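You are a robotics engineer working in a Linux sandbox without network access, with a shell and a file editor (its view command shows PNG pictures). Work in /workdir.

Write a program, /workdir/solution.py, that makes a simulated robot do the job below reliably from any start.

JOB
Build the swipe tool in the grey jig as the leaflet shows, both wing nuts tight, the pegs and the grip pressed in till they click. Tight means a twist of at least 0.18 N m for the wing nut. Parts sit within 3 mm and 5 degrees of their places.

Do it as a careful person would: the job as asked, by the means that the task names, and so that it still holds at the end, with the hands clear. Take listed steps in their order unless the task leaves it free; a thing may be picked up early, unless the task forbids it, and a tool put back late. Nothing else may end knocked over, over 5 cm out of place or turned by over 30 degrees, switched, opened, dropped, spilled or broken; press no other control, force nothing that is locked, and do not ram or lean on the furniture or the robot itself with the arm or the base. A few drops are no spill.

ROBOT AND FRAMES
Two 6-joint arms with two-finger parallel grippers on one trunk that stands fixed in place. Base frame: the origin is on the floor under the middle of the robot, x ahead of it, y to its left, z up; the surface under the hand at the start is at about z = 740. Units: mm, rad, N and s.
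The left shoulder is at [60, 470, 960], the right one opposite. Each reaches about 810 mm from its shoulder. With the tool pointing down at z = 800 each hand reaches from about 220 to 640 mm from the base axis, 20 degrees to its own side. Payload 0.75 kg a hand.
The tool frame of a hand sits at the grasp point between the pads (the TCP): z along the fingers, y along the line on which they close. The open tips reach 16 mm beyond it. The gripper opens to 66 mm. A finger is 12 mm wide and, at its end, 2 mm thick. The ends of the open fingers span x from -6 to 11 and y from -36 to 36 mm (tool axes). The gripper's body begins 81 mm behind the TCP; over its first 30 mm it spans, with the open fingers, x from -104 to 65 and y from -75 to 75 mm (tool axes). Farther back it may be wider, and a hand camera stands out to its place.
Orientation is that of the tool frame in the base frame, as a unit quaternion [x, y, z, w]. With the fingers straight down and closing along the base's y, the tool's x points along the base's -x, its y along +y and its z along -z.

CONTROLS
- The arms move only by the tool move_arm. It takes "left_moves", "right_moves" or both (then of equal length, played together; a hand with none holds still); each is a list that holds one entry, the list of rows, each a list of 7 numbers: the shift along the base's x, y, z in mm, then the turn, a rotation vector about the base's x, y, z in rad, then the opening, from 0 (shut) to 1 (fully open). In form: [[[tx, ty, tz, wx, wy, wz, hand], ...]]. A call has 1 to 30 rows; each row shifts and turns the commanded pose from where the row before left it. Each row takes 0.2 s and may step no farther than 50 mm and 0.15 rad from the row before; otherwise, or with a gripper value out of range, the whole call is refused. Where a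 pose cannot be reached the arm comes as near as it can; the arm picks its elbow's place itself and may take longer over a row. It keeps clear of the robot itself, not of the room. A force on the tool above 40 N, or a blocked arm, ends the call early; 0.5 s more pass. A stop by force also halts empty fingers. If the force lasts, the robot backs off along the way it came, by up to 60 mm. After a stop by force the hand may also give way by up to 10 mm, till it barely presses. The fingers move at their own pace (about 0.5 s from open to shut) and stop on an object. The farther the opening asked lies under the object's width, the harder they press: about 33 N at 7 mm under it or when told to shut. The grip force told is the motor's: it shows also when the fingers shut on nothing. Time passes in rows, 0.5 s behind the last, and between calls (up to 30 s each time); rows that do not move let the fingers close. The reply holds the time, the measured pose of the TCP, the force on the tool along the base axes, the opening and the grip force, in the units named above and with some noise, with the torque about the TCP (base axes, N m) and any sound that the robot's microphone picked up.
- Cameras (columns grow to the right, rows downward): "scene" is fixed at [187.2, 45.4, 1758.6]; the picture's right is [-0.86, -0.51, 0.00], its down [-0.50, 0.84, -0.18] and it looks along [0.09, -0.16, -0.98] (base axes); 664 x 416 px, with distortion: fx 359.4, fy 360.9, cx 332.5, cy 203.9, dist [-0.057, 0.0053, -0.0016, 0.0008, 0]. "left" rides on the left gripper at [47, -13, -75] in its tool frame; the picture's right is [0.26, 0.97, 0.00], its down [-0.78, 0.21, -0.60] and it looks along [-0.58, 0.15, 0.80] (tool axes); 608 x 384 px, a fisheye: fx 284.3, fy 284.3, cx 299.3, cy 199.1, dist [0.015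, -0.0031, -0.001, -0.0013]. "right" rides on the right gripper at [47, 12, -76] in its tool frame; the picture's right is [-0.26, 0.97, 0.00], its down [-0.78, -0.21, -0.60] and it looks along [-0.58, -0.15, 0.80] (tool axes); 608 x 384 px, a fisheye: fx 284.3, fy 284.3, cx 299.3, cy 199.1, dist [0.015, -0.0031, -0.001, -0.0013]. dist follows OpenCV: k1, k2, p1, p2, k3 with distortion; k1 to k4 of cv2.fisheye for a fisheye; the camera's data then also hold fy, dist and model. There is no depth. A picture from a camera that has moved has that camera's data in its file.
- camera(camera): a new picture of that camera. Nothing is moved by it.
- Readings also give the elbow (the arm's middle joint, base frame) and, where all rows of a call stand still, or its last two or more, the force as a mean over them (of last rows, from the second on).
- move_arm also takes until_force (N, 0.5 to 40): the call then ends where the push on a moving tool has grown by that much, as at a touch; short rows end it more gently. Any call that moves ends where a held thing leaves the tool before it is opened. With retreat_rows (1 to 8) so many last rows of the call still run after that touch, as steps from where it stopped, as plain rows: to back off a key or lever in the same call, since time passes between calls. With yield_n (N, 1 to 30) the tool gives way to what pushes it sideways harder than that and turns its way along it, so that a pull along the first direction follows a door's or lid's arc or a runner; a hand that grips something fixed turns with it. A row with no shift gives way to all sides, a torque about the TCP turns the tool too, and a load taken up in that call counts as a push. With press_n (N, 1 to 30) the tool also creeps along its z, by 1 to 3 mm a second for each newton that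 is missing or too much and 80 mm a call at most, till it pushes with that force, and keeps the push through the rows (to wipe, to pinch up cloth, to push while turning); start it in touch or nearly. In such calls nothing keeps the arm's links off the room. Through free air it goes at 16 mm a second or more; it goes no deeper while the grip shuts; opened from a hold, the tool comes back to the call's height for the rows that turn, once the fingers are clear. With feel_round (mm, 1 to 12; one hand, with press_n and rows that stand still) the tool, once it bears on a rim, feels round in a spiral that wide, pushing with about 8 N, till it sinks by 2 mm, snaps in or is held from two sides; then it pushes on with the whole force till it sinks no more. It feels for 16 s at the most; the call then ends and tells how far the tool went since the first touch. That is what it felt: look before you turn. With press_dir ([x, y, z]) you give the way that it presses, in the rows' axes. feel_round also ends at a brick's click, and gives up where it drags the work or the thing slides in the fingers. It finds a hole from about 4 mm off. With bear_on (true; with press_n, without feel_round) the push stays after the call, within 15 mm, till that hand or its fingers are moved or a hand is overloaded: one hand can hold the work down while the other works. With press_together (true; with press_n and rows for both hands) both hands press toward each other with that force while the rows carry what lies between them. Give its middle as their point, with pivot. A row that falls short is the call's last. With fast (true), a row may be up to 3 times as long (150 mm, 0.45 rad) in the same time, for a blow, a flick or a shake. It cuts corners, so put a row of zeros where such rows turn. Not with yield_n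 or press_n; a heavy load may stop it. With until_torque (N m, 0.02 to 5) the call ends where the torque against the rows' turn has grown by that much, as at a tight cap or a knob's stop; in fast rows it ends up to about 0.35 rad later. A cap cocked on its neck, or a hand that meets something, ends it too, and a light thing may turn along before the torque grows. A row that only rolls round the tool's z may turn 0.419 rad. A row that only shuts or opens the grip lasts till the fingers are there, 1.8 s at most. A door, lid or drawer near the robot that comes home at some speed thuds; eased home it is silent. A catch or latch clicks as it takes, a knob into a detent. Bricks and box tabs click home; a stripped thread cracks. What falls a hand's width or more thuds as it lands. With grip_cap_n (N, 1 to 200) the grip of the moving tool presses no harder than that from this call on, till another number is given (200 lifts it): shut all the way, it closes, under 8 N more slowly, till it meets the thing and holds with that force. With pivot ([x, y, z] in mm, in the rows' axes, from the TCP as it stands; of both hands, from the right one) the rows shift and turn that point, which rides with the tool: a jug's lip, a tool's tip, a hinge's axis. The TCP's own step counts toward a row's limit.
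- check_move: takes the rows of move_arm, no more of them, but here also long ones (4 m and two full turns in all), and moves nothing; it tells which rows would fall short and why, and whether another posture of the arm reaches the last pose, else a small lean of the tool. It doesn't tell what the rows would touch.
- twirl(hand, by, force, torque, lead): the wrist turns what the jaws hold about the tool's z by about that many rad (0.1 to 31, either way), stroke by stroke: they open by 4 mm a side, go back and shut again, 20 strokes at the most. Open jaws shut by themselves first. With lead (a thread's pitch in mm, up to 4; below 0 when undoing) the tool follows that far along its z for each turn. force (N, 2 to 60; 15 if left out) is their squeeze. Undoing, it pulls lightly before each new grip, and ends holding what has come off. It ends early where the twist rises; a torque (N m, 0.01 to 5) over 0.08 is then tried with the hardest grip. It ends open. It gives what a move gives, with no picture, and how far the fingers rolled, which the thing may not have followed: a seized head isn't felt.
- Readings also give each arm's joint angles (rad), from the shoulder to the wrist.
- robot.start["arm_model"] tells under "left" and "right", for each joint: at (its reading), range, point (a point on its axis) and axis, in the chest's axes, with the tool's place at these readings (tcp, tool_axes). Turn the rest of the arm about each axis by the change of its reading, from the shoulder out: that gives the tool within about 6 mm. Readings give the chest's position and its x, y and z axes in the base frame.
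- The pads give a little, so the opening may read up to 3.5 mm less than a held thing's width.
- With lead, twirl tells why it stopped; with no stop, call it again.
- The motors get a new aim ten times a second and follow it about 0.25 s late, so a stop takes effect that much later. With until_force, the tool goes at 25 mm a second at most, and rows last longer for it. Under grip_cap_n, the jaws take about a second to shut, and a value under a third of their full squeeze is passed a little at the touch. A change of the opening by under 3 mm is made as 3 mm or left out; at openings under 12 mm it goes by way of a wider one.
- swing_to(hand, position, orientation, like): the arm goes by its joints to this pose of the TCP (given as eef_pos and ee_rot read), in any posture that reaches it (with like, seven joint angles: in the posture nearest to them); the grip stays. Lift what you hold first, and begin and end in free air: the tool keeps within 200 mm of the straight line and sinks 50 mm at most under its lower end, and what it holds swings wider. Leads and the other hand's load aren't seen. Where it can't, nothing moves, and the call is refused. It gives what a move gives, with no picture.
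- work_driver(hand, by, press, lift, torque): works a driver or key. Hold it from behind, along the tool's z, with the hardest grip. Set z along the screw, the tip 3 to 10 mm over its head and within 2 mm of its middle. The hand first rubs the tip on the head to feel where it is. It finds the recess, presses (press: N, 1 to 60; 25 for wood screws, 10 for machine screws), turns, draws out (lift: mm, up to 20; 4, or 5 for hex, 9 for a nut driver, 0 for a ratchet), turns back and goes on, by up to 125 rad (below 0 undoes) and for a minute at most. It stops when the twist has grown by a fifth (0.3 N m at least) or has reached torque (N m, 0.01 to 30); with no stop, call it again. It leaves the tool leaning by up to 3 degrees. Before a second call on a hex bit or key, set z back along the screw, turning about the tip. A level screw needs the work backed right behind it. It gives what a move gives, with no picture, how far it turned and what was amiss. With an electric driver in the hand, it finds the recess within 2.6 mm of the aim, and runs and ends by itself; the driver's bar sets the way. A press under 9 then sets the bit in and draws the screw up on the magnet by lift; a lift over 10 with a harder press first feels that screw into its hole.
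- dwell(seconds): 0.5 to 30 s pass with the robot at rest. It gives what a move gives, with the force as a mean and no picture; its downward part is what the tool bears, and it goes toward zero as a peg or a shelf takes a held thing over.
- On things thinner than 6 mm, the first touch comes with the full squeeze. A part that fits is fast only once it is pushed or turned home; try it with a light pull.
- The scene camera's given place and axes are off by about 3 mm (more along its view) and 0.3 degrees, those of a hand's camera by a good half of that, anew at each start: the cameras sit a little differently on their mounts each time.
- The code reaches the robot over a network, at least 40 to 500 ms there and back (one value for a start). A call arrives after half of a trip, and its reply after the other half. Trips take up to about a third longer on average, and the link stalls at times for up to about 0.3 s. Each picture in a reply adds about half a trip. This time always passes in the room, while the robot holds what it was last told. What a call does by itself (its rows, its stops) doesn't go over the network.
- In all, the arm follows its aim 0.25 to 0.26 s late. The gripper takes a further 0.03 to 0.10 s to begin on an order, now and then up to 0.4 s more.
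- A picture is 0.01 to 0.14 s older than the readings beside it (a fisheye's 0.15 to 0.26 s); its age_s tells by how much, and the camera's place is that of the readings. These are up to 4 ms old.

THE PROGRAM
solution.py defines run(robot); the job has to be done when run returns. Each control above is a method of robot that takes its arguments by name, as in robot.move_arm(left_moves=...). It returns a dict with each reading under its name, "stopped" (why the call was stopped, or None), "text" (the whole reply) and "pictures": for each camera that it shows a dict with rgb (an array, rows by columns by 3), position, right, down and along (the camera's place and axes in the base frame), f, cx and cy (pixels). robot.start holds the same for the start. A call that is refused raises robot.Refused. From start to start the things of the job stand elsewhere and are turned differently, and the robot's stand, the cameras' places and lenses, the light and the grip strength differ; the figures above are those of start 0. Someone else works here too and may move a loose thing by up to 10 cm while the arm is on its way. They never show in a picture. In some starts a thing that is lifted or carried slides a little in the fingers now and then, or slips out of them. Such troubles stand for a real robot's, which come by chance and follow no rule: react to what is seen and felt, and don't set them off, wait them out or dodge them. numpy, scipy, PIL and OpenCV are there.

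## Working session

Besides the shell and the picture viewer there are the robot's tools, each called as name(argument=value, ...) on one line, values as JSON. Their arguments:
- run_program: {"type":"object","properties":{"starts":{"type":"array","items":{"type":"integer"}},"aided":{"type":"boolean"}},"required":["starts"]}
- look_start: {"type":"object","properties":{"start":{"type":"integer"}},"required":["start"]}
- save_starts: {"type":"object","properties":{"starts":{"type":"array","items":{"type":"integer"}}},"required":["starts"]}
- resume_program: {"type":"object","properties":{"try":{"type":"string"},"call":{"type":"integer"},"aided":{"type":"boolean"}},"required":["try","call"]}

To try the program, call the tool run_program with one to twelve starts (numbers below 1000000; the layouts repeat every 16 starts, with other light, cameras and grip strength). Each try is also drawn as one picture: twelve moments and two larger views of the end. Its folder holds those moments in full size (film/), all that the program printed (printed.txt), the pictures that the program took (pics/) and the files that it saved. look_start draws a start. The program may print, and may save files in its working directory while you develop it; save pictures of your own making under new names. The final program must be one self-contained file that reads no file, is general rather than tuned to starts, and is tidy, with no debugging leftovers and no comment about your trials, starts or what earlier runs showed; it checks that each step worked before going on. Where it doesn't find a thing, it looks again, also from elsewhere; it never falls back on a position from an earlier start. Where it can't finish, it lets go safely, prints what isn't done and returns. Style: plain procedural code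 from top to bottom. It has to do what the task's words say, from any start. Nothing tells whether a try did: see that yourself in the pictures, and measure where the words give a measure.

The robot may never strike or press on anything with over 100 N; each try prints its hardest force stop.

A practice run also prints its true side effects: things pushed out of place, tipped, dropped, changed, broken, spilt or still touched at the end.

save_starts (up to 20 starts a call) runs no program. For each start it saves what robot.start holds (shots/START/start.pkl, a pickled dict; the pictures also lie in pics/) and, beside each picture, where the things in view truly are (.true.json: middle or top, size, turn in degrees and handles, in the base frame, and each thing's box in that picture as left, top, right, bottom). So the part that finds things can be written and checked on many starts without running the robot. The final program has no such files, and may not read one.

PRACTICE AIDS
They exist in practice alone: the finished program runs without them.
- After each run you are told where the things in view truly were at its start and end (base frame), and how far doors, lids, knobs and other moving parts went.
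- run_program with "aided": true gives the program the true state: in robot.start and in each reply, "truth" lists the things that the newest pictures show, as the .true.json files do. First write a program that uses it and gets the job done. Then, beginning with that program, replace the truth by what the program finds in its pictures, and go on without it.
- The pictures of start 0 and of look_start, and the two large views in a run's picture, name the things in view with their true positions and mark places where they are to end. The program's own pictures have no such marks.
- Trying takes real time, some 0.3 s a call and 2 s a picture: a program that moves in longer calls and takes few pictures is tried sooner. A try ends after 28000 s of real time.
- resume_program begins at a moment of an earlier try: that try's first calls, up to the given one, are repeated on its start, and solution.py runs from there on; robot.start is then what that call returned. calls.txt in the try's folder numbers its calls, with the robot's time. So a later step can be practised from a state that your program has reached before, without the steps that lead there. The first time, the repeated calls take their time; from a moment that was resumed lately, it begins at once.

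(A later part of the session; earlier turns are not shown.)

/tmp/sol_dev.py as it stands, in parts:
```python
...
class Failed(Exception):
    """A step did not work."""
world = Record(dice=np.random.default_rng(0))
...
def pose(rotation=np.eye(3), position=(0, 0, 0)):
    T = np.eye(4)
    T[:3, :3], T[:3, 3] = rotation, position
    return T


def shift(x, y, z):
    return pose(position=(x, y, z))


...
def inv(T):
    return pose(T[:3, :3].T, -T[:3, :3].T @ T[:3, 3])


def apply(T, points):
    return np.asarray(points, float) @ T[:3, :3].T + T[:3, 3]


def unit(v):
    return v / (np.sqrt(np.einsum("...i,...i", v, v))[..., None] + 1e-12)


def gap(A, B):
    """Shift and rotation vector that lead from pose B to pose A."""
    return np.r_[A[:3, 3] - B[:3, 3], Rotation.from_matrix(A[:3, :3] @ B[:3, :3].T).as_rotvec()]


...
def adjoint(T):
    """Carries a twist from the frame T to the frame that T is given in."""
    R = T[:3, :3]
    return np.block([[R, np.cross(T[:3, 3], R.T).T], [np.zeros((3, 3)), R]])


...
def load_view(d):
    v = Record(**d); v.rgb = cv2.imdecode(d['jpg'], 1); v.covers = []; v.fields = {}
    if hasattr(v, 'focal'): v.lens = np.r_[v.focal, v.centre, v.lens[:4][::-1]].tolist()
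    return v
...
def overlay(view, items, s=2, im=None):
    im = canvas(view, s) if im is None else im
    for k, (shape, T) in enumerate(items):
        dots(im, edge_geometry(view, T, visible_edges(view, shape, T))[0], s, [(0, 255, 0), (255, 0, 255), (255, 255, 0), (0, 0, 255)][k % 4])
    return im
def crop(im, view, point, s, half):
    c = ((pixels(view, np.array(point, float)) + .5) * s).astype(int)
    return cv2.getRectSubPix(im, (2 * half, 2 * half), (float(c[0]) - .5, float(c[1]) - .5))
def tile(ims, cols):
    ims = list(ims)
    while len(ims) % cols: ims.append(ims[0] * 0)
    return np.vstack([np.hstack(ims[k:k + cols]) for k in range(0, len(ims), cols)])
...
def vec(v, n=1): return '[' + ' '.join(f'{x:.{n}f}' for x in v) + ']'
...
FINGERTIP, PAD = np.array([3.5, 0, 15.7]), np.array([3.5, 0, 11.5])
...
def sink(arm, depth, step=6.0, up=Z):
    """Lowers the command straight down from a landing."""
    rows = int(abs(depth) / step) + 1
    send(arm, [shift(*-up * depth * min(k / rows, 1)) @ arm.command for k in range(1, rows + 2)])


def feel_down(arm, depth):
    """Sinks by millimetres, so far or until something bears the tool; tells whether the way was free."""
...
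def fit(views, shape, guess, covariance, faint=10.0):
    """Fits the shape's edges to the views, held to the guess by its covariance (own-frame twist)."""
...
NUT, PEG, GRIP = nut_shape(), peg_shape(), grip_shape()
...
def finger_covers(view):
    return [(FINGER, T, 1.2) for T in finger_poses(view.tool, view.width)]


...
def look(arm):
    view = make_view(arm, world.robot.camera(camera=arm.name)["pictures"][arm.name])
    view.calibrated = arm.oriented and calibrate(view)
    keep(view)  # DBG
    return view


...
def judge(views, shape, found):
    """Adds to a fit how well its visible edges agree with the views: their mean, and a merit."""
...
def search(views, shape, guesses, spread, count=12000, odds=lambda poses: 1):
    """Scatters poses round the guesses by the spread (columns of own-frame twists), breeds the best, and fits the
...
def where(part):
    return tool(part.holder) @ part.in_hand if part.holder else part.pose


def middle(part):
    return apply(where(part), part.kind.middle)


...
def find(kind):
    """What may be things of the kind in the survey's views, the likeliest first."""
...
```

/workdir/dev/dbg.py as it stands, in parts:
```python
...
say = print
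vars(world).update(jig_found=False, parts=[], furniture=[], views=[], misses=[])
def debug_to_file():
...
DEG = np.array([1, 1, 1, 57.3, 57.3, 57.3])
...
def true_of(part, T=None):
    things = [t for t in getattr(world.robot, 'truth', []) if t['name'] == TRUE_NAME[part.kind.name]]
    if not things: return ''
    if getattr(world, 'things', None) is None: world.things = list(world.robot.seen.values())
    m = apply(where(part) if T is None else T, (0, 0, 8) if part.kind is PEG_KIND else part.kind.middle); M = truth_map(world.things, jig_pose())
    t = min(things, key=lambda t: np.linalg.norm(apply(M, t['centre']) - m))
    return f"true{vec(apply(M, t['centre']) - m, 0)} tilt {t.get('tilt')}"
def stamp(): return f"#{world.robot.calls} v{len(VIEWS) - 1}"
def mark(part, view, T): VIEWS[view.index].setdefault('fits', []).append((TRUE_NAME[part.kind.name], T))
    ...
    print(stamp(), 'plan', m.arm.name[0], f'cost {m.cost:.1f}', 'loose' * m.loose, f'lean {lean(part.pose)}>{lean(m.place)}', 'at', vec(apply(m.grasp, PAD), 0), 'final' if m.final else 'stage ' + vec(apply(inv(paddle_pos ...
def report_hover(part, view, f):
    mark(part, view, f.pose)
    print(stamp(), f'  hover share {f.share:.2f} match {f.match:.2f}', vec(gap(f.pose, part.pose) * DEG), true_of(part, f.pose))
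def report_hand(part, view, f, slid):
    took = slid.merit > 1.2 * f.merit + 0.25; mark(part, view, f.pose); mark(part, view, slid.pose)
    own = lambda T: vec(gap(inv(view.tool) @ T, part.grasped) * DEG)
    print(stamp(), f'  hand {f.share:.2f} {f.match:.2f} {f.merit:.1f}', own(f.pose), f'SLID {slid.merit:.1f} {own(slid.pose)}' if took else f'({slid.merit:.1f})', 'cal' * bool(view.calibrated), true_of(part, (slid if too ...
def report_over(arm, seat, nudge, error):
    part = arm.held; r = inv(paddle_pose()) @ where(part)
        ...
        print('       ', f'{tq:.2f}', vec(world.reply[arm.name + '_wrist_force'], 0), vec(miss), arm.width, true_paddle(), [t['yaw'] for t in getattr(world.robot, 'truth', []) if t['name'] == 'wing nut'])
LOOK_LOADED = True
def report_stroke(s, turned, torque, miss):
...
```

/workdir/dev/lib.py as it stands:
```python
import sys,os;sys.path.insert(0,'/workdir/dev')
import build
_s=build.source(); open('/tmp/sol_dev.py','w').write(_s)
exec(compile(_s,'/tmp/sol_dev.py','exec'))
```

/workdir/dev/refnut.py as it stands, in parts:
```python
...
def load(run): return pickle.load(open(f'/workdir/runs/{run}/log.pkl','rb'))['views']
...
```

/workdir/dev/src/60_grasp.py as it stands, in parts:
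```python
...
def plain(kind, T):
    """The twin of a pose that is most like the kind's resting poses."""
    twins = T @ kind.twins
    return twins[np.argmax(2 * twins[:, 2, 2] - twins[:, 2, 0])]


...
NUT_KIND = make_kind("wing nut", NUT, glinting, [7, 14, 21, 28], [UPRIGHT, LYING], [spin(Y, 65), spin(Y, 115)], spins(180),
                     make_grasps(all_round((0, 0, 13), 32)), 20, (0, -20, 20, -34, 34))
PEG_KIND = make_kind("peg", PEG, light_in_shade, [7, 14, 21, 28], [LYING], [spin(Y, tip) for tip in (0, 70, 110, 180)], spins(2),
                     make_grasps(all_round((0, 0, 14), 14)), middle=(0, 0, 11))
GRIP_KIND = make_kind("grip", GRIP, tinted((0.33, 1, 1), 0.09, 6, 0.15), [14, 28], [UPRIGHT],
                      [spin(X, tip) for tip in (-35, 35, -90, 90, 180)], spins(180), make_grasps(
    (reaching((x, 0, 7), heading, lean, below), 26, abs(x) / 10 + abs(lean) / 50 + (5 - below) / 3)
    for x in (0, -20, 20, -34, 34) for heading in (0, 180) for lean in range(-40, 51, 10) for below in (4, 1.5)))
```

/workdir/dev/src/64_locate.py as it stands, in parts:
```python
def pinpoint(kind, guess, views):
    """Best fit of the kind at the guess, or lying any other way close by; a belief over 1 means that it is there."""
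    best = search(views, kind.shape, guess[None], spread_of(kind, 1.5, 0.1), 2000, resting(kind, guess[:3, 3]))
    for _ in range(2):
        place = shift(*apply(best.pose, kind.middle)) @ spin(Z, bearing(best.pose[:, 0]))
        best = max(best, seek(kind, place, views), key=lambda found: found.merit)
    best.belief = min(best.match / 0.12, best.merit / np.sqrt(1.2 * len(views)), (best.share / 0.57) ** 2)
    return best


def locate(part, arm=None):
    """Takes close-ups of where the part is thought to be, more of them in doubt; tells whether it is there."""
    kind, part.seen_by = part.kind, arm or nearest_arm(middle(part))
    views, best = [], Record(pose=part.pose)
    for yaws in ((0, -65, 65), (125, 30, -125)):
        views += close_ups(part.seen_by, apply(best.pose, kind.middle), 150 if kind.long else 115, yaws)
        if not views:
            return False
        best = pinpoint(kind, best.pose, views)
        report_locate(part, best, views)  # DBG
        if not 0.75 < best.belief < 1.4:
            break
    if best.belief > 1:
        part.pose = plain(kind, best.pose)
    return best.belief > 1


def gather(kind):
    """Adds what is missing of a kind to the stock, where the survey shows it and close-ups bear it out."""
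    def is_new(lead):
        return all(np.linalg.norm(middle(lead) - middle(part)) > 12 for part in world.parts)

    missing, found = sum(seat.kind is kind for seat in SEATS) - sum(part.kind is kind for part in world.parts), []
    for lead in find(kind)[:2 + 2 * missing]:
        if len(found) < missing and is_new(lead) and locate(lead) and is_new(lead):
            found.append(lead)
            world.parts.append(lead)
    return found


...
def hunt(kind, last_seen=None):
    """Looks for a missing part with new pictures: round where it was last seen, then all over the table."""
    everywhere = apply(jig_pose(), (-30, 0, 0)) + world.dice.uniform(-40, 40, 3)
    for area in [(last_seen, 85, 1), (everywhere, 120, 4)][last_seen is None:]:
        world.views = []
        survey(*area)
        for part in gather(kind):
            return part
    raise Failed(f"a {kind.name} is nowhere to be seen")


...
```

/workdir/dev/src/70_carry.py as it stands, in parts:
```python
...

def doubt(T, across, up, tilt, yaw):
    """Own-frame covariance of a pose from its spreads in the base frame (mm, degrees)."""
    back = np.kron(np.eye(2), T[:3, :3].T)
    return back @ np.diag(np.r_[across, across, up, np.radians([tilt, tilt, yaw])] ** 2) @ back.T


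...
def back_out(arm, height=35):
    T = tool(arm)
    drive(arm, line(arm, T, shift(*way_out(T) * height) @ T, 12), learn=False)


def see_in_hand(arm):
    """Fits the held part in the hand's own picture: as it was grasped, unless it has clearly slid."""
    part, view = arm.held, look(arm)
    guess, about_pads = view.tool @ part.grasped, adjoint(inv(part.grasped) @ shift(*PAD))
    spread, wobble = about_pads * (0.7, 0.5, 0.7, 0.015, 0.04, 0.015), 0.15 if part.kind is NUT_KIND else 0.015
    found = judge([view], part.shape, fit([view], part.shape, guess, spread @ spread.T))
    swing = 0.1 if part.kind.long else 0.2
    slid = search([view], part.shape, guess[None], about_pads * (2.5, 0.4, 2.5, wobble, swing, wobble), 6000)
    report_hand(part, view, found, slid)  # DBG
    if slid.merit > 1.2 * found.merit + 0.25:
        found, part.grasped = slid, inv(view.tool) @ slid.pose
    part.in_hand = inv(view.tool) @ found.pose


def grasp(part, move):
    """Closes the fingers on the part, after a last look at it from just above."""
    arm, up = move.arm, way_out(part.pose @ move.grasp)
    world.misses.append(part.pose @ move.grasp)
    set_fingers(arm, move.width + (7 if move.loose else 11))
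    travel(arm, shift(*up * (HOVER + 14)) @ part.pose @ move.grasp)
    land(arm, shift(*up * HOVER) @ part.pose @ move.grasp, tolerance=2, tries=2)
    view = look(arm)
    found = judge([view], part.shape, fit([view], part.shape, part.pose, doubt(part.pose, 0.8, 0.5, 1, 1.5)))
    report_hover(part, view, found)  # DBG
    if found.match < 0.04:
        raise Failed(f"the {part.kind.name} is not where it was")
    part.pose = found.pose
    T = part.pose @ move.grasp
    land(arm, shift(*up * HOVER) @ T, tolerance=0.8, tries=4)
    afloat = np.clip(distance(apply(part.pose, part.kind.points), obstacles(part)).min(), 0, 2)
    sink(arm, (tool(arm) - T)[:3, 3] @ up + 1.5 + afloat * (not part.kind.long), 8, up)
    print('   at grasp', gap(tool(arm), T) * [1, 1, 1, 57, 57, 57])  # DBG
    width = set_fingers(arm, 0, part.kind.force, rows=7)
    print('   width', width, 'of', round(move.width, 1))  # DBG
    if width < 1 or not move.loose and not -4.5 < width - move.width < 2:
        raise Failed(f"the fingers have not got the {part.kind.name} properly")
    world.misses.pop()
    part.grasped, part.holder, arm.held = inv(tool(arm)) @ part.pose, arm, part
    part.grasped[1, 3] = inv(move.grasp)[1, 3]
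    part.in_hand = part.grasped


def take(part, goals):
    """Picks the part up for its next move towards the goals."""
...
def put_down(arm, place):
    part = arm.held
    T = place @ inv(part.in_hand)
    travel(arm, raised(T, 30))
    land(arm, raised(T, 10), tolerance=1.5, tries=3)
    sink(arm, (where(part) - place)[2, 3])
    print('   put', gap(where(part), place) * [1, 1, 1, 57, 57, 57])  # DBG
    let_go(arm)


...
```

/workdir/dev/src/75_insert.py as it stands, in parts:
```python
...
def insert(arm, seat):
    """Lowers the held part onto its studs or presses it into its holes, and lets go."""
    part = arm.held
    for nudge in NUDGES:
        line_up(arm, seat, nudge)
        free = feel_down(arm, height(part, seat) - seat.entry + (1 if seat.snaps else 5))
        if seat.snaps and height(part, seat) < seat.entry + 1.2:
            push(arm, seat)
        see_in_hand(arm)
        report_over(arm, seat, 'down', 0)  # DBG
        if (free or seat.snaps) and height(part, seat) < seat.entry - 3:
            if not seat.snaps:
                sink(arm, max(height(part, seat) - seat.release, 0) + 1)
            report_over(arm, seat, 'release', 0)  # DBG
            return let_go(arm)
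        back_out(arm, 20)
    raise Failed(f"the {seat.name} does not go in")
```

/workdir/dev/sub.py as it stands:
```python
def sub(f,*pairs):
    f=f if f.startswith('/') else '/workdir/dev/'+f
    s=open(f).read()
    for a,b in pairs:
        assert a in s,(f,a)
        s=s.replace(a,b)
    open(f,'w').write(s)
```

```bash
cd /workdir/runs; grep -v '^         ~\|checkpoint\|push ' 034_start58/debug.txt | cut -c1-170 | sed -n 91,150p
```

```text
#457 v146 plan l cost 2.9  lean 30>60 at [0 0 14] final
#462 v147   hover share 0.78 match 0.35 [-0.2 0.1 -0.4 -0.1 0.1 0.2] true[0 1 0] tilt 90
   at grasp [-0.98 -3.02  5.32 -0.63  0.21  0.66]
   width 12.6 of 14
#467 v148   hand 0.98 0.41 2.9 [0.1 0.3 0.4 -0.2 -0.4 0.2] (3.0) cal true[-0 0 0] tilt 90
#469 v149   hand 0.45 -0.00 -0.0 [0.4 0.0 0.2 -0.0 0.4 0.0] SLID 2.2 [-0.4 0.8 7.6 -0.3 0.6 0.4]  true[-6 -2 1] tilt 1
#473 v150   hand 0.77 0.25 1.9 [0.1 0.1 -0.2 -0.1 0.8 0.1] (2.0)  true[-6 -2 1] tilt 1
#480 v150   over (0, 0) err 0.1 [0.0 -0.1 10.7] tilt 0.0 yaw 10.0 F [-8 10 8] true[-6 -2 1] tilt 1
     felt [-0.0 -0.0 0.1 0.3]
#485 v151   hand 0.72 0.25 1.8 [0.2 0.0 -0.2 -0.1 0.6 0.1] (2.0)  true[-6 -1 1] tilt 1
#485 v151   over down err 0.0 [1.6 -2.3 10.4] tilt 0.5 yaw 9.9 F [-10 11 10] true[-6 -1 1] tilt 1
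#488 v152   hand 0.57 0.21 1.5 [-0.2 -0.1 -0.0 0.1 -0.4 -0.1] (1.9)  true[-6 0 1] tilt 1
#491 v153   hand 0.81 0.27 1.9 [0.1 -0.1 -0.2 -0.0 0.4 0.2] (1.9)  true[-6 -0 1] tilt 0
#494 v153   over (0, 0) err 0.4 [0.4 0.1 10.3] tilt 0.2 yaw 0.2 F [-6 8 7] true[-6 0 1] tilt 1
     felt [0.3 0.1 0.1 0.3]
#499 v154   hand 0.87 0.25 1.8 [0.2 0.0 -0.4 -0.0 1.0 0.1] (1.9)  true[-6 -0 1] tilt 1
#499 v154   over down err 0.0 [1.5 -0.2 9.6] tilt 0.2 yaw 0.0 F [-7 8 7] true[-6 -0 1] tilt 1
#502 v155   hand 0.70 0.19 1.4 [-0.1 -0.1 -0.3 0.1 -0.2 -0.1] (1.7)  true[-6 -0 1] tilt 1
#506 v156   hand 0.75 0.27 2.0 [0.3 -0.1 -0.5 0.0 0.8 0.1] (2.0)  true[-6 0 1] tilt 0
#513 v156   over (0.9, 0) err 0.4 [1.3 0.2 10.5] tilt 0.3 yaw -0.0 F [-5 7 5] true[-6 0 1] tilt 1
     felt [0.7 -0.2 0.5 0.2]
#518 v157   hand 0.77 0.24 1.8 [0.2 0.0 -0.3 -0.0 0.6 -0.0] (1.9)  true[-6 -0 1] tilt 2
#518 v157   over down err 0.0 [2.1 -0.6 9.4] tilt 0.7 yaw 0.1 F [-6 9 8] true[-6 -0 1] tilt 2
#521 v158   hand 0.64 0.19 1.4 [-0.2 -0.1 -0.1 0.1 -0.5 -0.1] (1.8)  true[-6 0 1] tilt 1
#525 v159   hand 0.83 0.25 1.9 [0.4 0.0 -0.6 -0.1 1.0 0.2] (1.9)  true[-6 0 1] tilt 1
#527 v159   over (-0.9, 0) err 0.4 [-1.2 -0.1 10.7] tilt 0.1 yaw 0.2 F [-6 9 6] true[-5 -0 1] tilt 1
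     felt [0.1 -0.0 -0.0 -0.0]
#532 v160   hand 0.87 0.25 1.8 [0.1 0.0 -0.3 -0.0 1.4 0.1] (2.0)  true[-6 0 1] tilt 2
#532 v160   over down err 0.0 [-0.0 -0.8 10.8] tilt 0.2 yaw 0.0 F [-7 10 9] true[-6 0 1] tilt 2
Trying again: the peg sits badly in the fingers.
   put [-1.05  0.22  0.54  0.06  0.01 -0.06]
#549 v163 locate peg l [-71 62 7] n 3 match 0.32 merit 4.1 moved [-5 0 -1] tilt 1 true[-0 -0 0] tilt 0
#549 v163 == second peg [-76 62 7] loose  
#549 v163 plan l cost 0.5  lean 21>20 at [0 0 14] final
#554 v164   hover share 1.00 match 0.33 [-0.0 0.0 -0.3 0.1 0.0 -0.2] true[-0 -0 1] tilt 0
   at grasp [-1.    1.16 -2.14  0.07  0.09 -0.24]
   width 12.6 of 14
#560 v165   hand 0.86 0.26 1.5 [0.4 0.2 0.3 -0.3 0.3 -0.1] (1.6) cal true[-0 -0 1] tilt 0
#562 v166   hand 0.83 0.26 1.6 [0.4 0.2 0.2 -0.1 -0.2 0.0] (1.7) cal true[-0 0 1] tilt 1
#565 v167   hand 0.91 0.27 1.6 [0.3 0.2 0.3 -0.2 -0.3 -0.0] (1.7) cal true[-0 -0 0] tilt 0
#571 v167   over (0, 0) err 0.3 [0.1 0.2 10.6] tilt 0.1 yaw -59.9 F [4 -3 4] true[-0 0 0] tilt 0
     felt [1.5 1.1 0.9 0.3 0.1 0.6]
#586 v168   hand 0.61 0.16 0.9 [0.6 0.0 0.2 0.0 -0.5 0.0] SLID 1.4 [2.2 0.2 -3.7 0.4 0.3 -1.6] cal true[-1 0 -1] tilt 0
#586 v168   over down err 0.0 [-0.3 0.1 0.3] tilt 0.6 yaw -58.4 F [-13 9 6] true[-1 0 -1] tilt 0
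#586 v168   over release err 0.0 [-0.3 0.1 0.3] tilt 0.6 yaw -58.4 F [-13 9 6] true[-1 0 -1] tilt 0
#595 v171 locate peg l [-0 82 9] n 3 match 0.29 merit 3.4 moved [0 -0 -0] tilt 1 true[-1 0 -0] tilt 0
#595 v171 == second peg [0 82 8] engaged h -0.0 fast
#602 v174 locate grip r [-213 -176 -10] n 3 match 0.32 merit 6.3 moved [0 0 -0] tilt 3 true[-0 0 1] tilt 0
#602 v174 == grip [-213 -176 -11] loose  
#602 v174 plan r cost 1.8  lean 30>30 at [-1 0 9] final
#607 v175   hover share 0.98 match 0.33 [-0.2 0.3 0.3 -1.0 0.2 -0.0] true[-0 -0 0] tilt 0
   at grasp [-0.88 -1.47 -1.91 -0.26  0.21  0.02]
   width 24.8 of 26
#614 v176   hand 0.27 0.07 0.7 [-0.0 0.2 -0.0 -0.0 -0.1 -0.0] SLID 3.4 [-5.1 0.2 8.6 0.3 -2.4 -0.0]  true[-0 -1 1] tilt 2
#617 v177   hand 1.00 0.29 3.1 [-0.2 -0.0 0.0 -0.3 1.4 -0.1] (3.3) cal true[-0 -0 0] tilt 3
#621 v178   hand 0.97 0.24 2.5 [-0.3 -0.1 -0.0 -0.4 1.5 -0.0] (2.7) cal true[-1 -0 -0] tilt 1
#625 v178   over (0, 0) err 0.4 [-0.3 0.1 11.1] tilt 0.3 yaw 0.0 F [-3 -5 3] true[-0 0 -0] tilt 1
#638 v179   hand 0.98 0.24 2.5 [0.4 -0.1 -1.3 -0.3 0.5 0.3] (2.6) cal true[-0 -1 -0] tilt 0
#638 v179   over down err 0.0 [-0.3 -0.1 0.4] tilt 0.4 yaw -0.2 F [6 11 2] true[-0 -1 -0] tilt 0
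#638 v179   over release err 0.0 [-0.3 -0.1 0.4] tilt 0.4 yaw -0.2 F [6 11 2] true[-0 -1 -0] tilt 0
```

```bash
cd /workdir/dev; cat > /tmp/t.py <<'E'
exec(open('/workdir/dev/lib.py').read())
L=pickle.load(open('/workdir/runs/034_start58/log.pkl','rb'))
world.parts=[];ims=[]
for k in (138,148,149,150,153,156,159,160):
    v=load_view(L['views'][k]); v.covers=finger_covers(v); T=L['views'][k]['fits'][-1 if k==149 else 0][1]
    los=unit(apply(T,(0,0,11))-v.pose[:3,3]); s=''
    for d in (-10,-8,-6,-4,-2,0,2,4):
        G=shift(*los*d)@T; back=np.kron(np.eye(2),G[:3,:3].T)
        C=np.diag([1,1,1,.05,.05,.05])**2; C[:3,:3]-=0.999*np.outer(los,los)
        f=judge([v],PEG,fit([v],PEG,G,back@C@back.T,6)); s+=f' {d}:{f.share:.2f}/{f.merit:.1f}'
        if d in(-6,0) and k in (150,159): ims.append(crop(overlay(v,[(PEG,f.pose)],4),v,apply(T,(0,0,8)),4,230))
    print(k,vec(los,2),s)
cv2.imwrite('/tmp/m.png',tile(ims,4))
E
python3 /tmp/t.py
```

```text
138 [0.98 0.12 -0.18]  -10:0.39/0.1 -8:0.52/0.3 -6:0.48/0.7 -4:0.51/0.4 -2:0.71/0.9 0:0.75/1.3 2:0.84/1.4 4:0.58/1.4
148 [-0.12 0.01 -0.99]  -10:0.48/0.5 -8:0.50/1.0 -6:0.60/1.6 -4:0.66/1.8 -2:0.63/2.6 0:0.98/2.9 2:0.72/2.3 4:0.73/1.9
149 [0.96 0.28 -0.09]  -10:0.38/0.0 -8:0.70/1.7 -6:0.74/1.6 -4:0.90/2.1 -2:0.79/2.2 0:0.79/2.2 2:0.55/2.1 4:0.51/2.0
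150 [0.96 0.28 -0.06]  -10:0.47/0.4 -8:0.62/0.6 -6:0.63/0.8 -4:0.85/1.4 -2:0.73/1.6 0:0.77/1.8 2:0.62/1.8 4:0.49/1.6
153 [0.99 0.11 -0.07]  -10:0.40/-0.0 -8:0.52/0.3 -6:0.35/0.5 -4:0.73/1.4 -2:0.79/1.6 0:0.85/1.9 2:0.64/1.9 4:0.64/1.8
156 [0.99 0.11 -0.07]  -10:0.56/0.1 -8:0.53/0.2 -6:0.44/0.3 -4:0.60/1.2 -2:0.68/1.7 0:0.75/1.8 2:0.56/1.8 4:0.57/1.9
159 [0.99 0.11 -0.08]  -10:0.47/0.1 -8:0.45/0.3 -6:0.56/0.5 -4:0.73/1.4 -2:0.67/1.9 0:0.85/1.9 2:0.58/1.9 4:0.57/1.7
160 [0.99 0.11 -0.05]  -10:0.59/1.1 -8:0.66/1.2 -6:0.63/0.2 -4:0.67/1.5 -2:0.75/1.6 0:0.92/1.9 2:0.69/2.0 4:0.65/1.8
```

View /tmp/m.png

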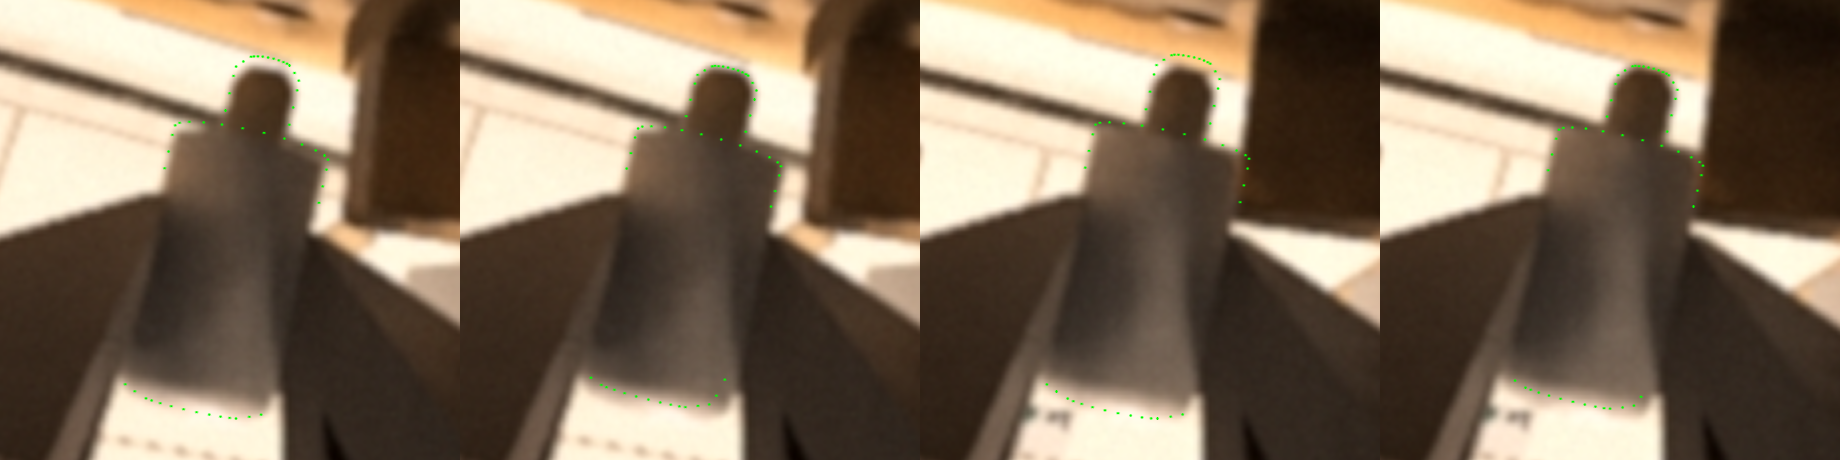

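```bash
cd /workdir/dev; cat > /tmp/e.py <<'E'
from sub import sub
sub('src/60_grasp.py',
("for below in (4, 1.5)))","for below in (4, 1.5)), middle=(0, 0, 7))"))
sub('dbg.py',("(0, 0, 8) if part.kind is PEG_KIND else part.kind.middle","(0, 0, 8) if part.kind is PEG_KIND else (0, 0, 3) if part.kind is GRIP_KIND else part.kind.middle"),
("""def report_hover(part, view, f):
    mark(part, view, f.pose)
    print(stamp(), f'  hover share {f.share:.2f} match {f.match:.2f}', vec(gap(f.pose, part.pose) * DEG), true_of(part, f.pose))
""","""def report_hover(part, view, f):
    mark(part, view, f.pose)
    print(stamp(), f'  hover share {f.share:.2f} match {f.match:.2f}', 'MOVED' * bool(f.shifted), vec(gap(f.pose, part.pose) * DEG), true_of(part, f.pose))
"""),
("""def report_hand(part, view, f, slid):
    took = slid.merit > 1.2 * f.merit + 0.25; mark(part, view, f.pose); mark(part, view, slid.pose)
    own = lambda T: vec(gap(inv(view.tool) @ T, part.grasped) * DEG)
    print(stamp(), f'  hand {f.share:.2f} {f.match:.2f} {f.merit:.1f}', own(f.pose), f'SLID {slid.merit:.1f} {own(slid.pose)}' if took else f'({slid.merit:.1f})', 'cal' * bool(view.calibrated), true_of(part, (slid if took else f).pose))
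""","""def report_hand(part, view, f):
    mark(part, view, f.pose)
    print(stamp(), f'  hand {f.share:.2f} {f.match:.2f} {f.merit:.1f}', 'SLID' * bool(f.shifted), vec(gap(inv(view.tool) @ f.pose, part.grasped) * DEG), 'cal' * bool(view.calibrated), true_of(part, f.pose))
"""),
("views=[], misses=[])","views=[], misses=[], blanks=[])"))
sub('src/64_locate.py',
("""(best.share / 0.57) ** 2)
""","""(best.share / 0.53) ** 2)
    best.belief *= 0.8 ** sum(np.linalg.norm(apply(best.pose, kind.middle) - point) < 10 for point in world.blanks)
"""),
("""        if not 0.75 < best.belief < 1.4:
            break
    if best.belief > 1:
        part.pose = plain(kind, best.pose)
""","""        if not 0.75 < best.belief < SURE:
            break
    if best.belief > 1:
        part.pose, part.belief = plain(kind, best.pose), best.belief
"""),
("def pinpoint(kind, guess, views):","SURE = 1.4\n\n\ndef pinpoint(kind, guess, views):"),
("""    for lead in find(kind)[:2 + 2 * missing]:
        if len(found) < missing and is_new(lead) and locate(lead) and is_new(lead):
            found.append(lead)
            world.parts.append(lead)
    return found
""","""    for lead in find(kind)[:3 + 2 * missing]:
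        if sum(part.belief > SURE for part in found) < missing and is_new(lead) and locate(lead) and is_new(lead):
            found.append(lead)
            world.parts.append(lead)
    found.sort(key=lambda part: -part.belief)
    world.parts = [part for part in world.parts if part not in found[missing:]]
    return found[:missing]
"""),
("""            return part
    raise Failed(f"a {kind.name} is nowhere""","""            return part
    world.blanks = []
    raise Failed(f"a {kind.name} is nowhere"""))
sub('src/90_main.py',("views=[], misses=[])","views=[], misses=[], blanks=[])"))
sub('src/70_carry.py',
('''def see_in_hand(arm):
    """Fits the held part in the hand's own picture: as it was grasped, unless it has clearly slid."""
    part, view = arm.held, look(arm)
    guess, about_pads = view.tool @ part.grasped, adjoint(inv(part.grasped) @ shift(*PAD))
    spread, wobble = about_pads * (0.7, 0.5, 0.7, 0.015, 0.04, 0.015), 0.15 if part.kind is NUT_KIND else 0.015
    found = judge([view], part.shape, fit([view], part.shape, guess, spread @ spread.T))
    swing = 0.1 if part.kind.long else 0.2
    slid = search([view], part.shape, guess[None], about_pads * (2.5, 0.4, 2.5, wobble, swing, wobble), 6000)
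    report_hand(part, view, found, slid)  # DBG
    if slid.merit > 1.2 * found.merit + 0.25:
        found, part.grasped = slid, inv(view.tool) @ slid.pose
    part.in_hand = inv(view.tool) @ found.pose
''','''def refit(view, shape, guess, narrow, wide):
    """Fits a shape in one view: within the narrow spread of the guess, unless it has clearly shifted farther."""
    near = judge([view], shape, fit([view], shape, guess, narrow @ narrow.T))
    far = search([view], shape, guess[None], wide, 6000)
    near.shifted, far.shifted = False, True
    return far if far.merit > 1.2 * near.merit + 0.25 else near


def see_in_hand(arm):
    """Finds how the held part sits in the fingers, from the hand's own picture."""
    part, view = arm.held, look(arm)
    about_pads = adjoint(inv(part.grasped) @ shift(*PAD))
    wobble, swing = 0.15 if part.kind is NUT_KIND else 0.015, 0.1 if part.kind.long else 0.2
    found = refit(view, part.shape, view.tool @ part.grasped, about_pads * (0.7, 0.5, 0.7, 0.015, 0.04, 0.015),
                  about_pads * (2.5, 0.4, 2.5, wobble, swing, wobble))
    report_hand(part, view, found)  # DBG
    part.in_hand = inv(view.tool) @ found.pose
    if found.shifted:
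        part.slide += np.linalg.norm(apply(part.in_hand, part.kind.middle) - apply(part.grasped, part.kind.middle))
        part.grasped = part.in_hand
'''),
('''def doubt(T, across, up, tilt, yaw):
    """Own-frame covariance of a pose from its spreads in the base frame (mm, degrees)."""
    back = np.kron(np.eye(2), T[:3, :3].T)
    return back @ np.diag(np.r_[across, across, up, np.radians([tilt, tilt, yaw])] ** 2) @ back.T
''','''def scatter(T, across, up, tilt, yaw):
    """Spread of a pose as columns of own-frame twists, from its spreads in the base frame (mm, degrees)."""
    return np.kron(np.eye(2), T[:3, :3].T) * np.r_[across, across, up, np.radians([tilt, tilt, yaw])]


def doubt(T, *spreads):
    return scatter(T, *spreads) @ scatter(T, *spreads).T
'''),
('''    found = judge([view], part.shape, fit([view], part.shape, part.pose, doubt(part.pose, 0.8, 0.5, 1, 1.5)))
    report_hover(part, view, found)  # DBG
    if found.match < 0.04:
''','''    found = refit(view, part.shape, part.pose, scatter(part.pose, 0.8, 0.5, 1, 1.5), scatter(part.pose, 3, 0.3, 0.5, 4))
    report_hover(part, view, found)  # DBG
    if found.match < (0.18 if found.shifted else 0.06):
        world.blanks.append(middle(part))
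'''),
('''    if width < 1 or not move.loose and not -4.5 < width - move.width < 2:
''','''    if width < 1:
        world.blanks.append(middle(part))
    if width < (1 if part.kind is NUT_KIND else 10) or not move.loose and not -4.5 < width - move.width < 2:
'''),
("    part.in_hand = part.grasped\n\n\ndef take","    part.in_hand, part.slide = part.grasped, 0\n\n\ndef take"),
('''    sink(arm, (where(part) - place)[2, 3])
''','''    sink(arm, (where(part) - place)[2, 3] - 1)
    feel_down(arm, 12)
    sink(arm, -2)
'''))
sub('src/75_insert.py',
('''        back_out(arm, 20)
''','''        back_out(arm, 20)
        if part.slide > 3 and not part.kind.long:
            raise Failed(f"the {part.kind.name} has slid in the fingers")
'''))
E
PYTHONPATH=. python3 /tmp/e.py; grep -n "blanks" src/*.py dbg.py | cut -c1-120; python3 build.py full
```

```text
src/64_locate.py:11:    best.belief *= 0.8 ** sum(np.linalg.norm(apply(best.pose, kind.middle) - point) < 10 for point i
src/64_locate.py:71:    world.blanks = []
src/70_carry.py:58:        world.blanks.append(middle(part))
src/70_carry.py:69:        world.blanks.append(middle(part))
src/90_main.py:61:    vars(world).update(robot=robot, jig_found=False, parts=[], furniture=[], views=[], misses=[], blan
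dbg.py:5:vars(world).update(jig_found=False, parts=[], furniture=[], views=[], misses=[], blanks=[])
2109 lines
```

```bash
cd /workdir/dev; sed -i 's/^LOOK_LOADED = True/LOOK_LOADED = False/' dbg.py; python3 build.py full
```

```text
2109 lines
```

run_program(starts=[64,66,75,72], aided=true)

```text
start 64: the program ran to its end; ended at 2914 s after 1303 calls; force stops 0; side effects: none; picture: runs/035_start64/film.png
truly, at the start (base frame, mm): swipe sheet middle [378.0, 221.0, 761.0], turned 2.0 degrees; rubber strip middle [380.0, 161.0, 761.0], turned 2.0 degrees; clamp bar middle [383.0, 108.0, 763.0], turned 2.0 degrees; wing nut middle [328.0, -292.0, 761.0], turned -179.0 degrees; wing nut middle [277.0, -307.0, 747.0], turned -32.0 degrees; guide peg middle [307.0, -197.0, 751.0], turned -95.0 degrees; guide peg middle [429.0, -197.0, 751.0], turned -105.0 degrees; teal grip middle [343.0, -410.0, 751.0], turned 0.0 degrees; strip rest middle [380.0, 171.0, 750.0], turned -88.0 degrees; parts block middle [390.0, -290.0, 750.0], turned -90.0 degrees; swipe paddle middle [378.0, -75.0, 768.0], turned -90.0 degrees; leaflet middle [719.0, -195.0, 873.0], turned -90.0 degrees
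truly, at the end (base frame, mm): swipe sheet middle [460.0, -76.0, 762.0], turned -90.0 degrees; rubber strip middle [444.0, -76.0, 764.0], turned -90.0 degrees; clamp bar middle [444.0, -76.0, 769.0], turned -90.0 degrees; wing nut middle [445.0, -111.0, 781.0], turned 99.0 degrees; wing nut middle [445.0, -39.0, 781.0], turned -64.0 degrees; guide peg middle [444.0, -157.0, 769.0], turned -76.0 degrees; guide peg middle [445.0, 7.0, 769.0], turned 167.0 degrees; teal grip middle [355.0, -75.0, 764.0], turned 90.0 degrees; parts block middle [390.0, -290.0, 750.0], turned -90.0 degrees; teal t-shirt middle [403.0, -720.0, 770.0], its own corners (two of the hem, then the upper outer ends) [[326.0, -699.0, 742.0], [392.0, -749.0, 745.0], [391.0, -806.0, 741.0], [348.0, -631.0, 741.0]], the middle of its top edge [502.0, -745.0, 749.0], 17% lying open; strip rest middle [380.0, 171.0, 750.0], turned -88.0 degrees; swipe paddle middle [377.0, -75.0, 768.0], turned -90.0 degrees
built 2901.1 calls 1298 views 216 cpu 210

start 66: the program ran to its end; ended at 4000 s after 1829 calls; force stops 0; side effects: none; picture: runs/035_start66/film.png
truly, at the start (base frame, mm): swipe sheet middle [478.0, 206.0, 761.0], turned -4.0 degrees; rubber strip middle [474.0, 146.0, 761.0], turned -4.0 degrees; clamp bar middle [471.0, 93.0, 763.0], turned -4.0 degrees; wing nut middle [397.0, -281.0, 747.0], turned 126.0 degrees; wing nut middle [427.0, -366.0, 747.0], turned -127.0 degrees; guide peg middle [468.0, -418.0, 747.0], turned 151.0 degrees; guide peg middle [688.0, -291.0, 747.0], turned 89.0 degrees; teal grip middle [618.0, -224.0, 750.0], turned -87.0 degrees; strip rest middle [475.0, 156.0, 750.0], turned -94.0 degrees; parts block middle [588.0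, -302.0, 750.0], turned -87.0 degrees; swipe paddle middle [528.0, -75.0, 768.0], turned -90.0 degrees
truly, at the end (base frame, mm): swipe sheet middle [615.0, -107.0, 768.0], turned -78.0 degrees; rubber strip middle [600.0, -111.0, 770.0], turned -78.0 degrees; clamp bar middle [600.0, -111.0, 774.0], turned 102.0 degrees; wing nut middle [606.0, -145.0, 788.0], turned 71.0 degrees; wing nut middle [534.0, -117.0, 773.0], turned 38.0 degrees; guide peg middle [468.0, -418.0, 747.0], turned 151.0 degrees; guide peg middle [688.0, -291.0, 747.0], turned 89.0 degrees; teal grip middle [660.0, -215.0, 750.0], turned -88.0 degrees; parts block middle [588.0, -302.0, 750.0], turned -87.0 degrees; teal t-shirt middle [554.0, -720.0, 770.0], its own corners (two of the hem, then the upper outer ends) [[476.0, -699.0, 742.0], [543.0, -749.0, 745.0], [541.0, -806.0, 741.0], [499.0, -631.0, 741.0]], the middle of its top edge [652.0, -745.0, 749.0], 17% lying open; strip rest middle [475.0, 156.0, 750.0], turned -94.0 degrees
GIVEN UP first wing nut a wing nut is nowhere to be seen

start 75: the program ran to its end; ended at 1165 s after 483 calls; force stops 0; side effects: none; picture: runs/035_start75/film.png
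truly, at the start (base frame, mm): swipe sheet middle [450.0, 316.0, 761.0], turned 14.0 degrees; rubber strip middle [465.0, 258.0, 761.0], turned 14.0 degrees; clamp bar middle [478.0, 206.0, 763.0], turned 14.0 degrees; wing nut middle [633.0, -50.0, 747.0], turned 141.0 degrees; wing nut middle [335.0, -67.0, 747.0], turned 7.0 degrees; guide peg middle [577.0, -292.0, 747.0], turned 63.0 degrees; guide peg middle [405.0, -315.0, 747.0], turned 101.0 degrees; teal grip middle [445.0, -299.0, 753.0], turned -2.0 degrees; parts block middle [490.0, -190.0, 750.0], turned -90.0 degrees; swipe paddle middle [478.0, 25.0, 768.0], turned -90.0 degrees; strip rest middle [462.0, 268.0, 750.0], turned -76.0 degrees
truly, at the end (base frame, mm): swipe sheet middle [560.0, 26.0, 762.0], turned -90.0 degrees; rubber strip middle [544.0, 25.0, 764.0], turned -90.0 degrees; clamp bar middle [544.0, 26.0, 769.0], turned -90.0 degrees; wing nut middle [661.0, -18.0, 746.0], turned 172.0 degrees; wing nut middle [335.0, -67.0, 747.0], turned 7.0 degrees; guide peg middle [577.0, -292.0, 747.0], turned 63.0 degrees; guide peg middle [405.0, -315.0, 747.0], turned 101.0 degrees; teal grip middle [443.0, -351.0, 751.0], turned -2.0 degrees; teal t-shirt middle [503.0, -620.0, 770.0], its own corners (two of the hem, then the upper outer ends) [[426.0, -599.0, 742.0], [492.0, -649.0, 745.0], [491.0, -706.0, 741.0], [448.0, -531.0, 741.0]], the middle of its top edge [602.0, -645.0, 749.0], 17% lying open; strip rest middle [462.0, 268.0, 750.0], turned -76.0 degrees; parts block middle [490.0, -190.0, 750.0], turned -90.0 degrees
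GIVEN UP first wing nut no hand can take the wing nut where it lies

start 72: the program ran to its end; ended at 5620 s after 2577 calls; force stops 0; side effects: none; picture: runs/035_start72/film.png
truly, at the start (base frame, mm): swipe sheet middle [332.0, 191.0, 761.0], turned 4.0 degrees; rubber strip middle [336.0, 132.0, 761.0], turned 4.0 degrees; clamp bar middle [340.0, 79.0, 763.0], turned 4.0 degrees; wing nut middle [297.0, -138.0, 747.0], turned -91.0 degrees; wing nut middle [551.0, -272.0, 747.0], turned 131.0 degrees; guide peg middle [526.0, -395.0, 747.0], turned 161.0 degrees; guide peg middle [308.0, -335.0, 747.0], turned 29.0 degrees; teal grip middle [555.0, -11.0, 750.0], turned 10.0 degrees; parts block middle [438.0, -298.0, 750.0], turned -94.0 degrees; swipe paddle middle [428.0, -75.0, 768.0], turned -90.0 degrees; strip rest middle [335.0, 142.0, 750.0], turned -86.0 degrees
truly, at the end (base frame, mm): swipe sheet middle [511.0, -74.0, 762.0], turned -89.0 degrees; rubber strip middle [496.0, -75.0, 764.0], turned 90.0 degrees; clamp bar middle [495.0, -75.0, 769.0], turned 91.0 degrees; wing nut middle [495.0, -39.0, 781.0], turned 112.0 degrees; wing nut middle [495.0, -111.0, 781.0], turned 99.0 degrees; guide peg middle [381.0, -242.0, 761.0], turned -137.0 degrees; guide peg middle [495.0, -157.0, 769.0], turned 36.0 degrees; teal grip middle [555.0, -11.0, 750.0], turned 10.0 degrees; parts block middle [446.0, -297.0, 750.0], turned -94.0 degrees; teal t-shirt middle [453.0, -720.0, 770.0], its own corners (two of the hem, then the upper outer ends) [[376.0, -699.0, 742.0], [442.0, -749.0, 745.0], [441.0, -806.0, 741.0], [398.0, -631.0, 741.0]], the middle of its top edge [552.0, -745.0, 749.0], 17% lying open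; strip rest middle [335.0, 142.0, 750.0], turned -86.0 degrees
GIVEN UP first peg a peg is nowhere to be seen
```

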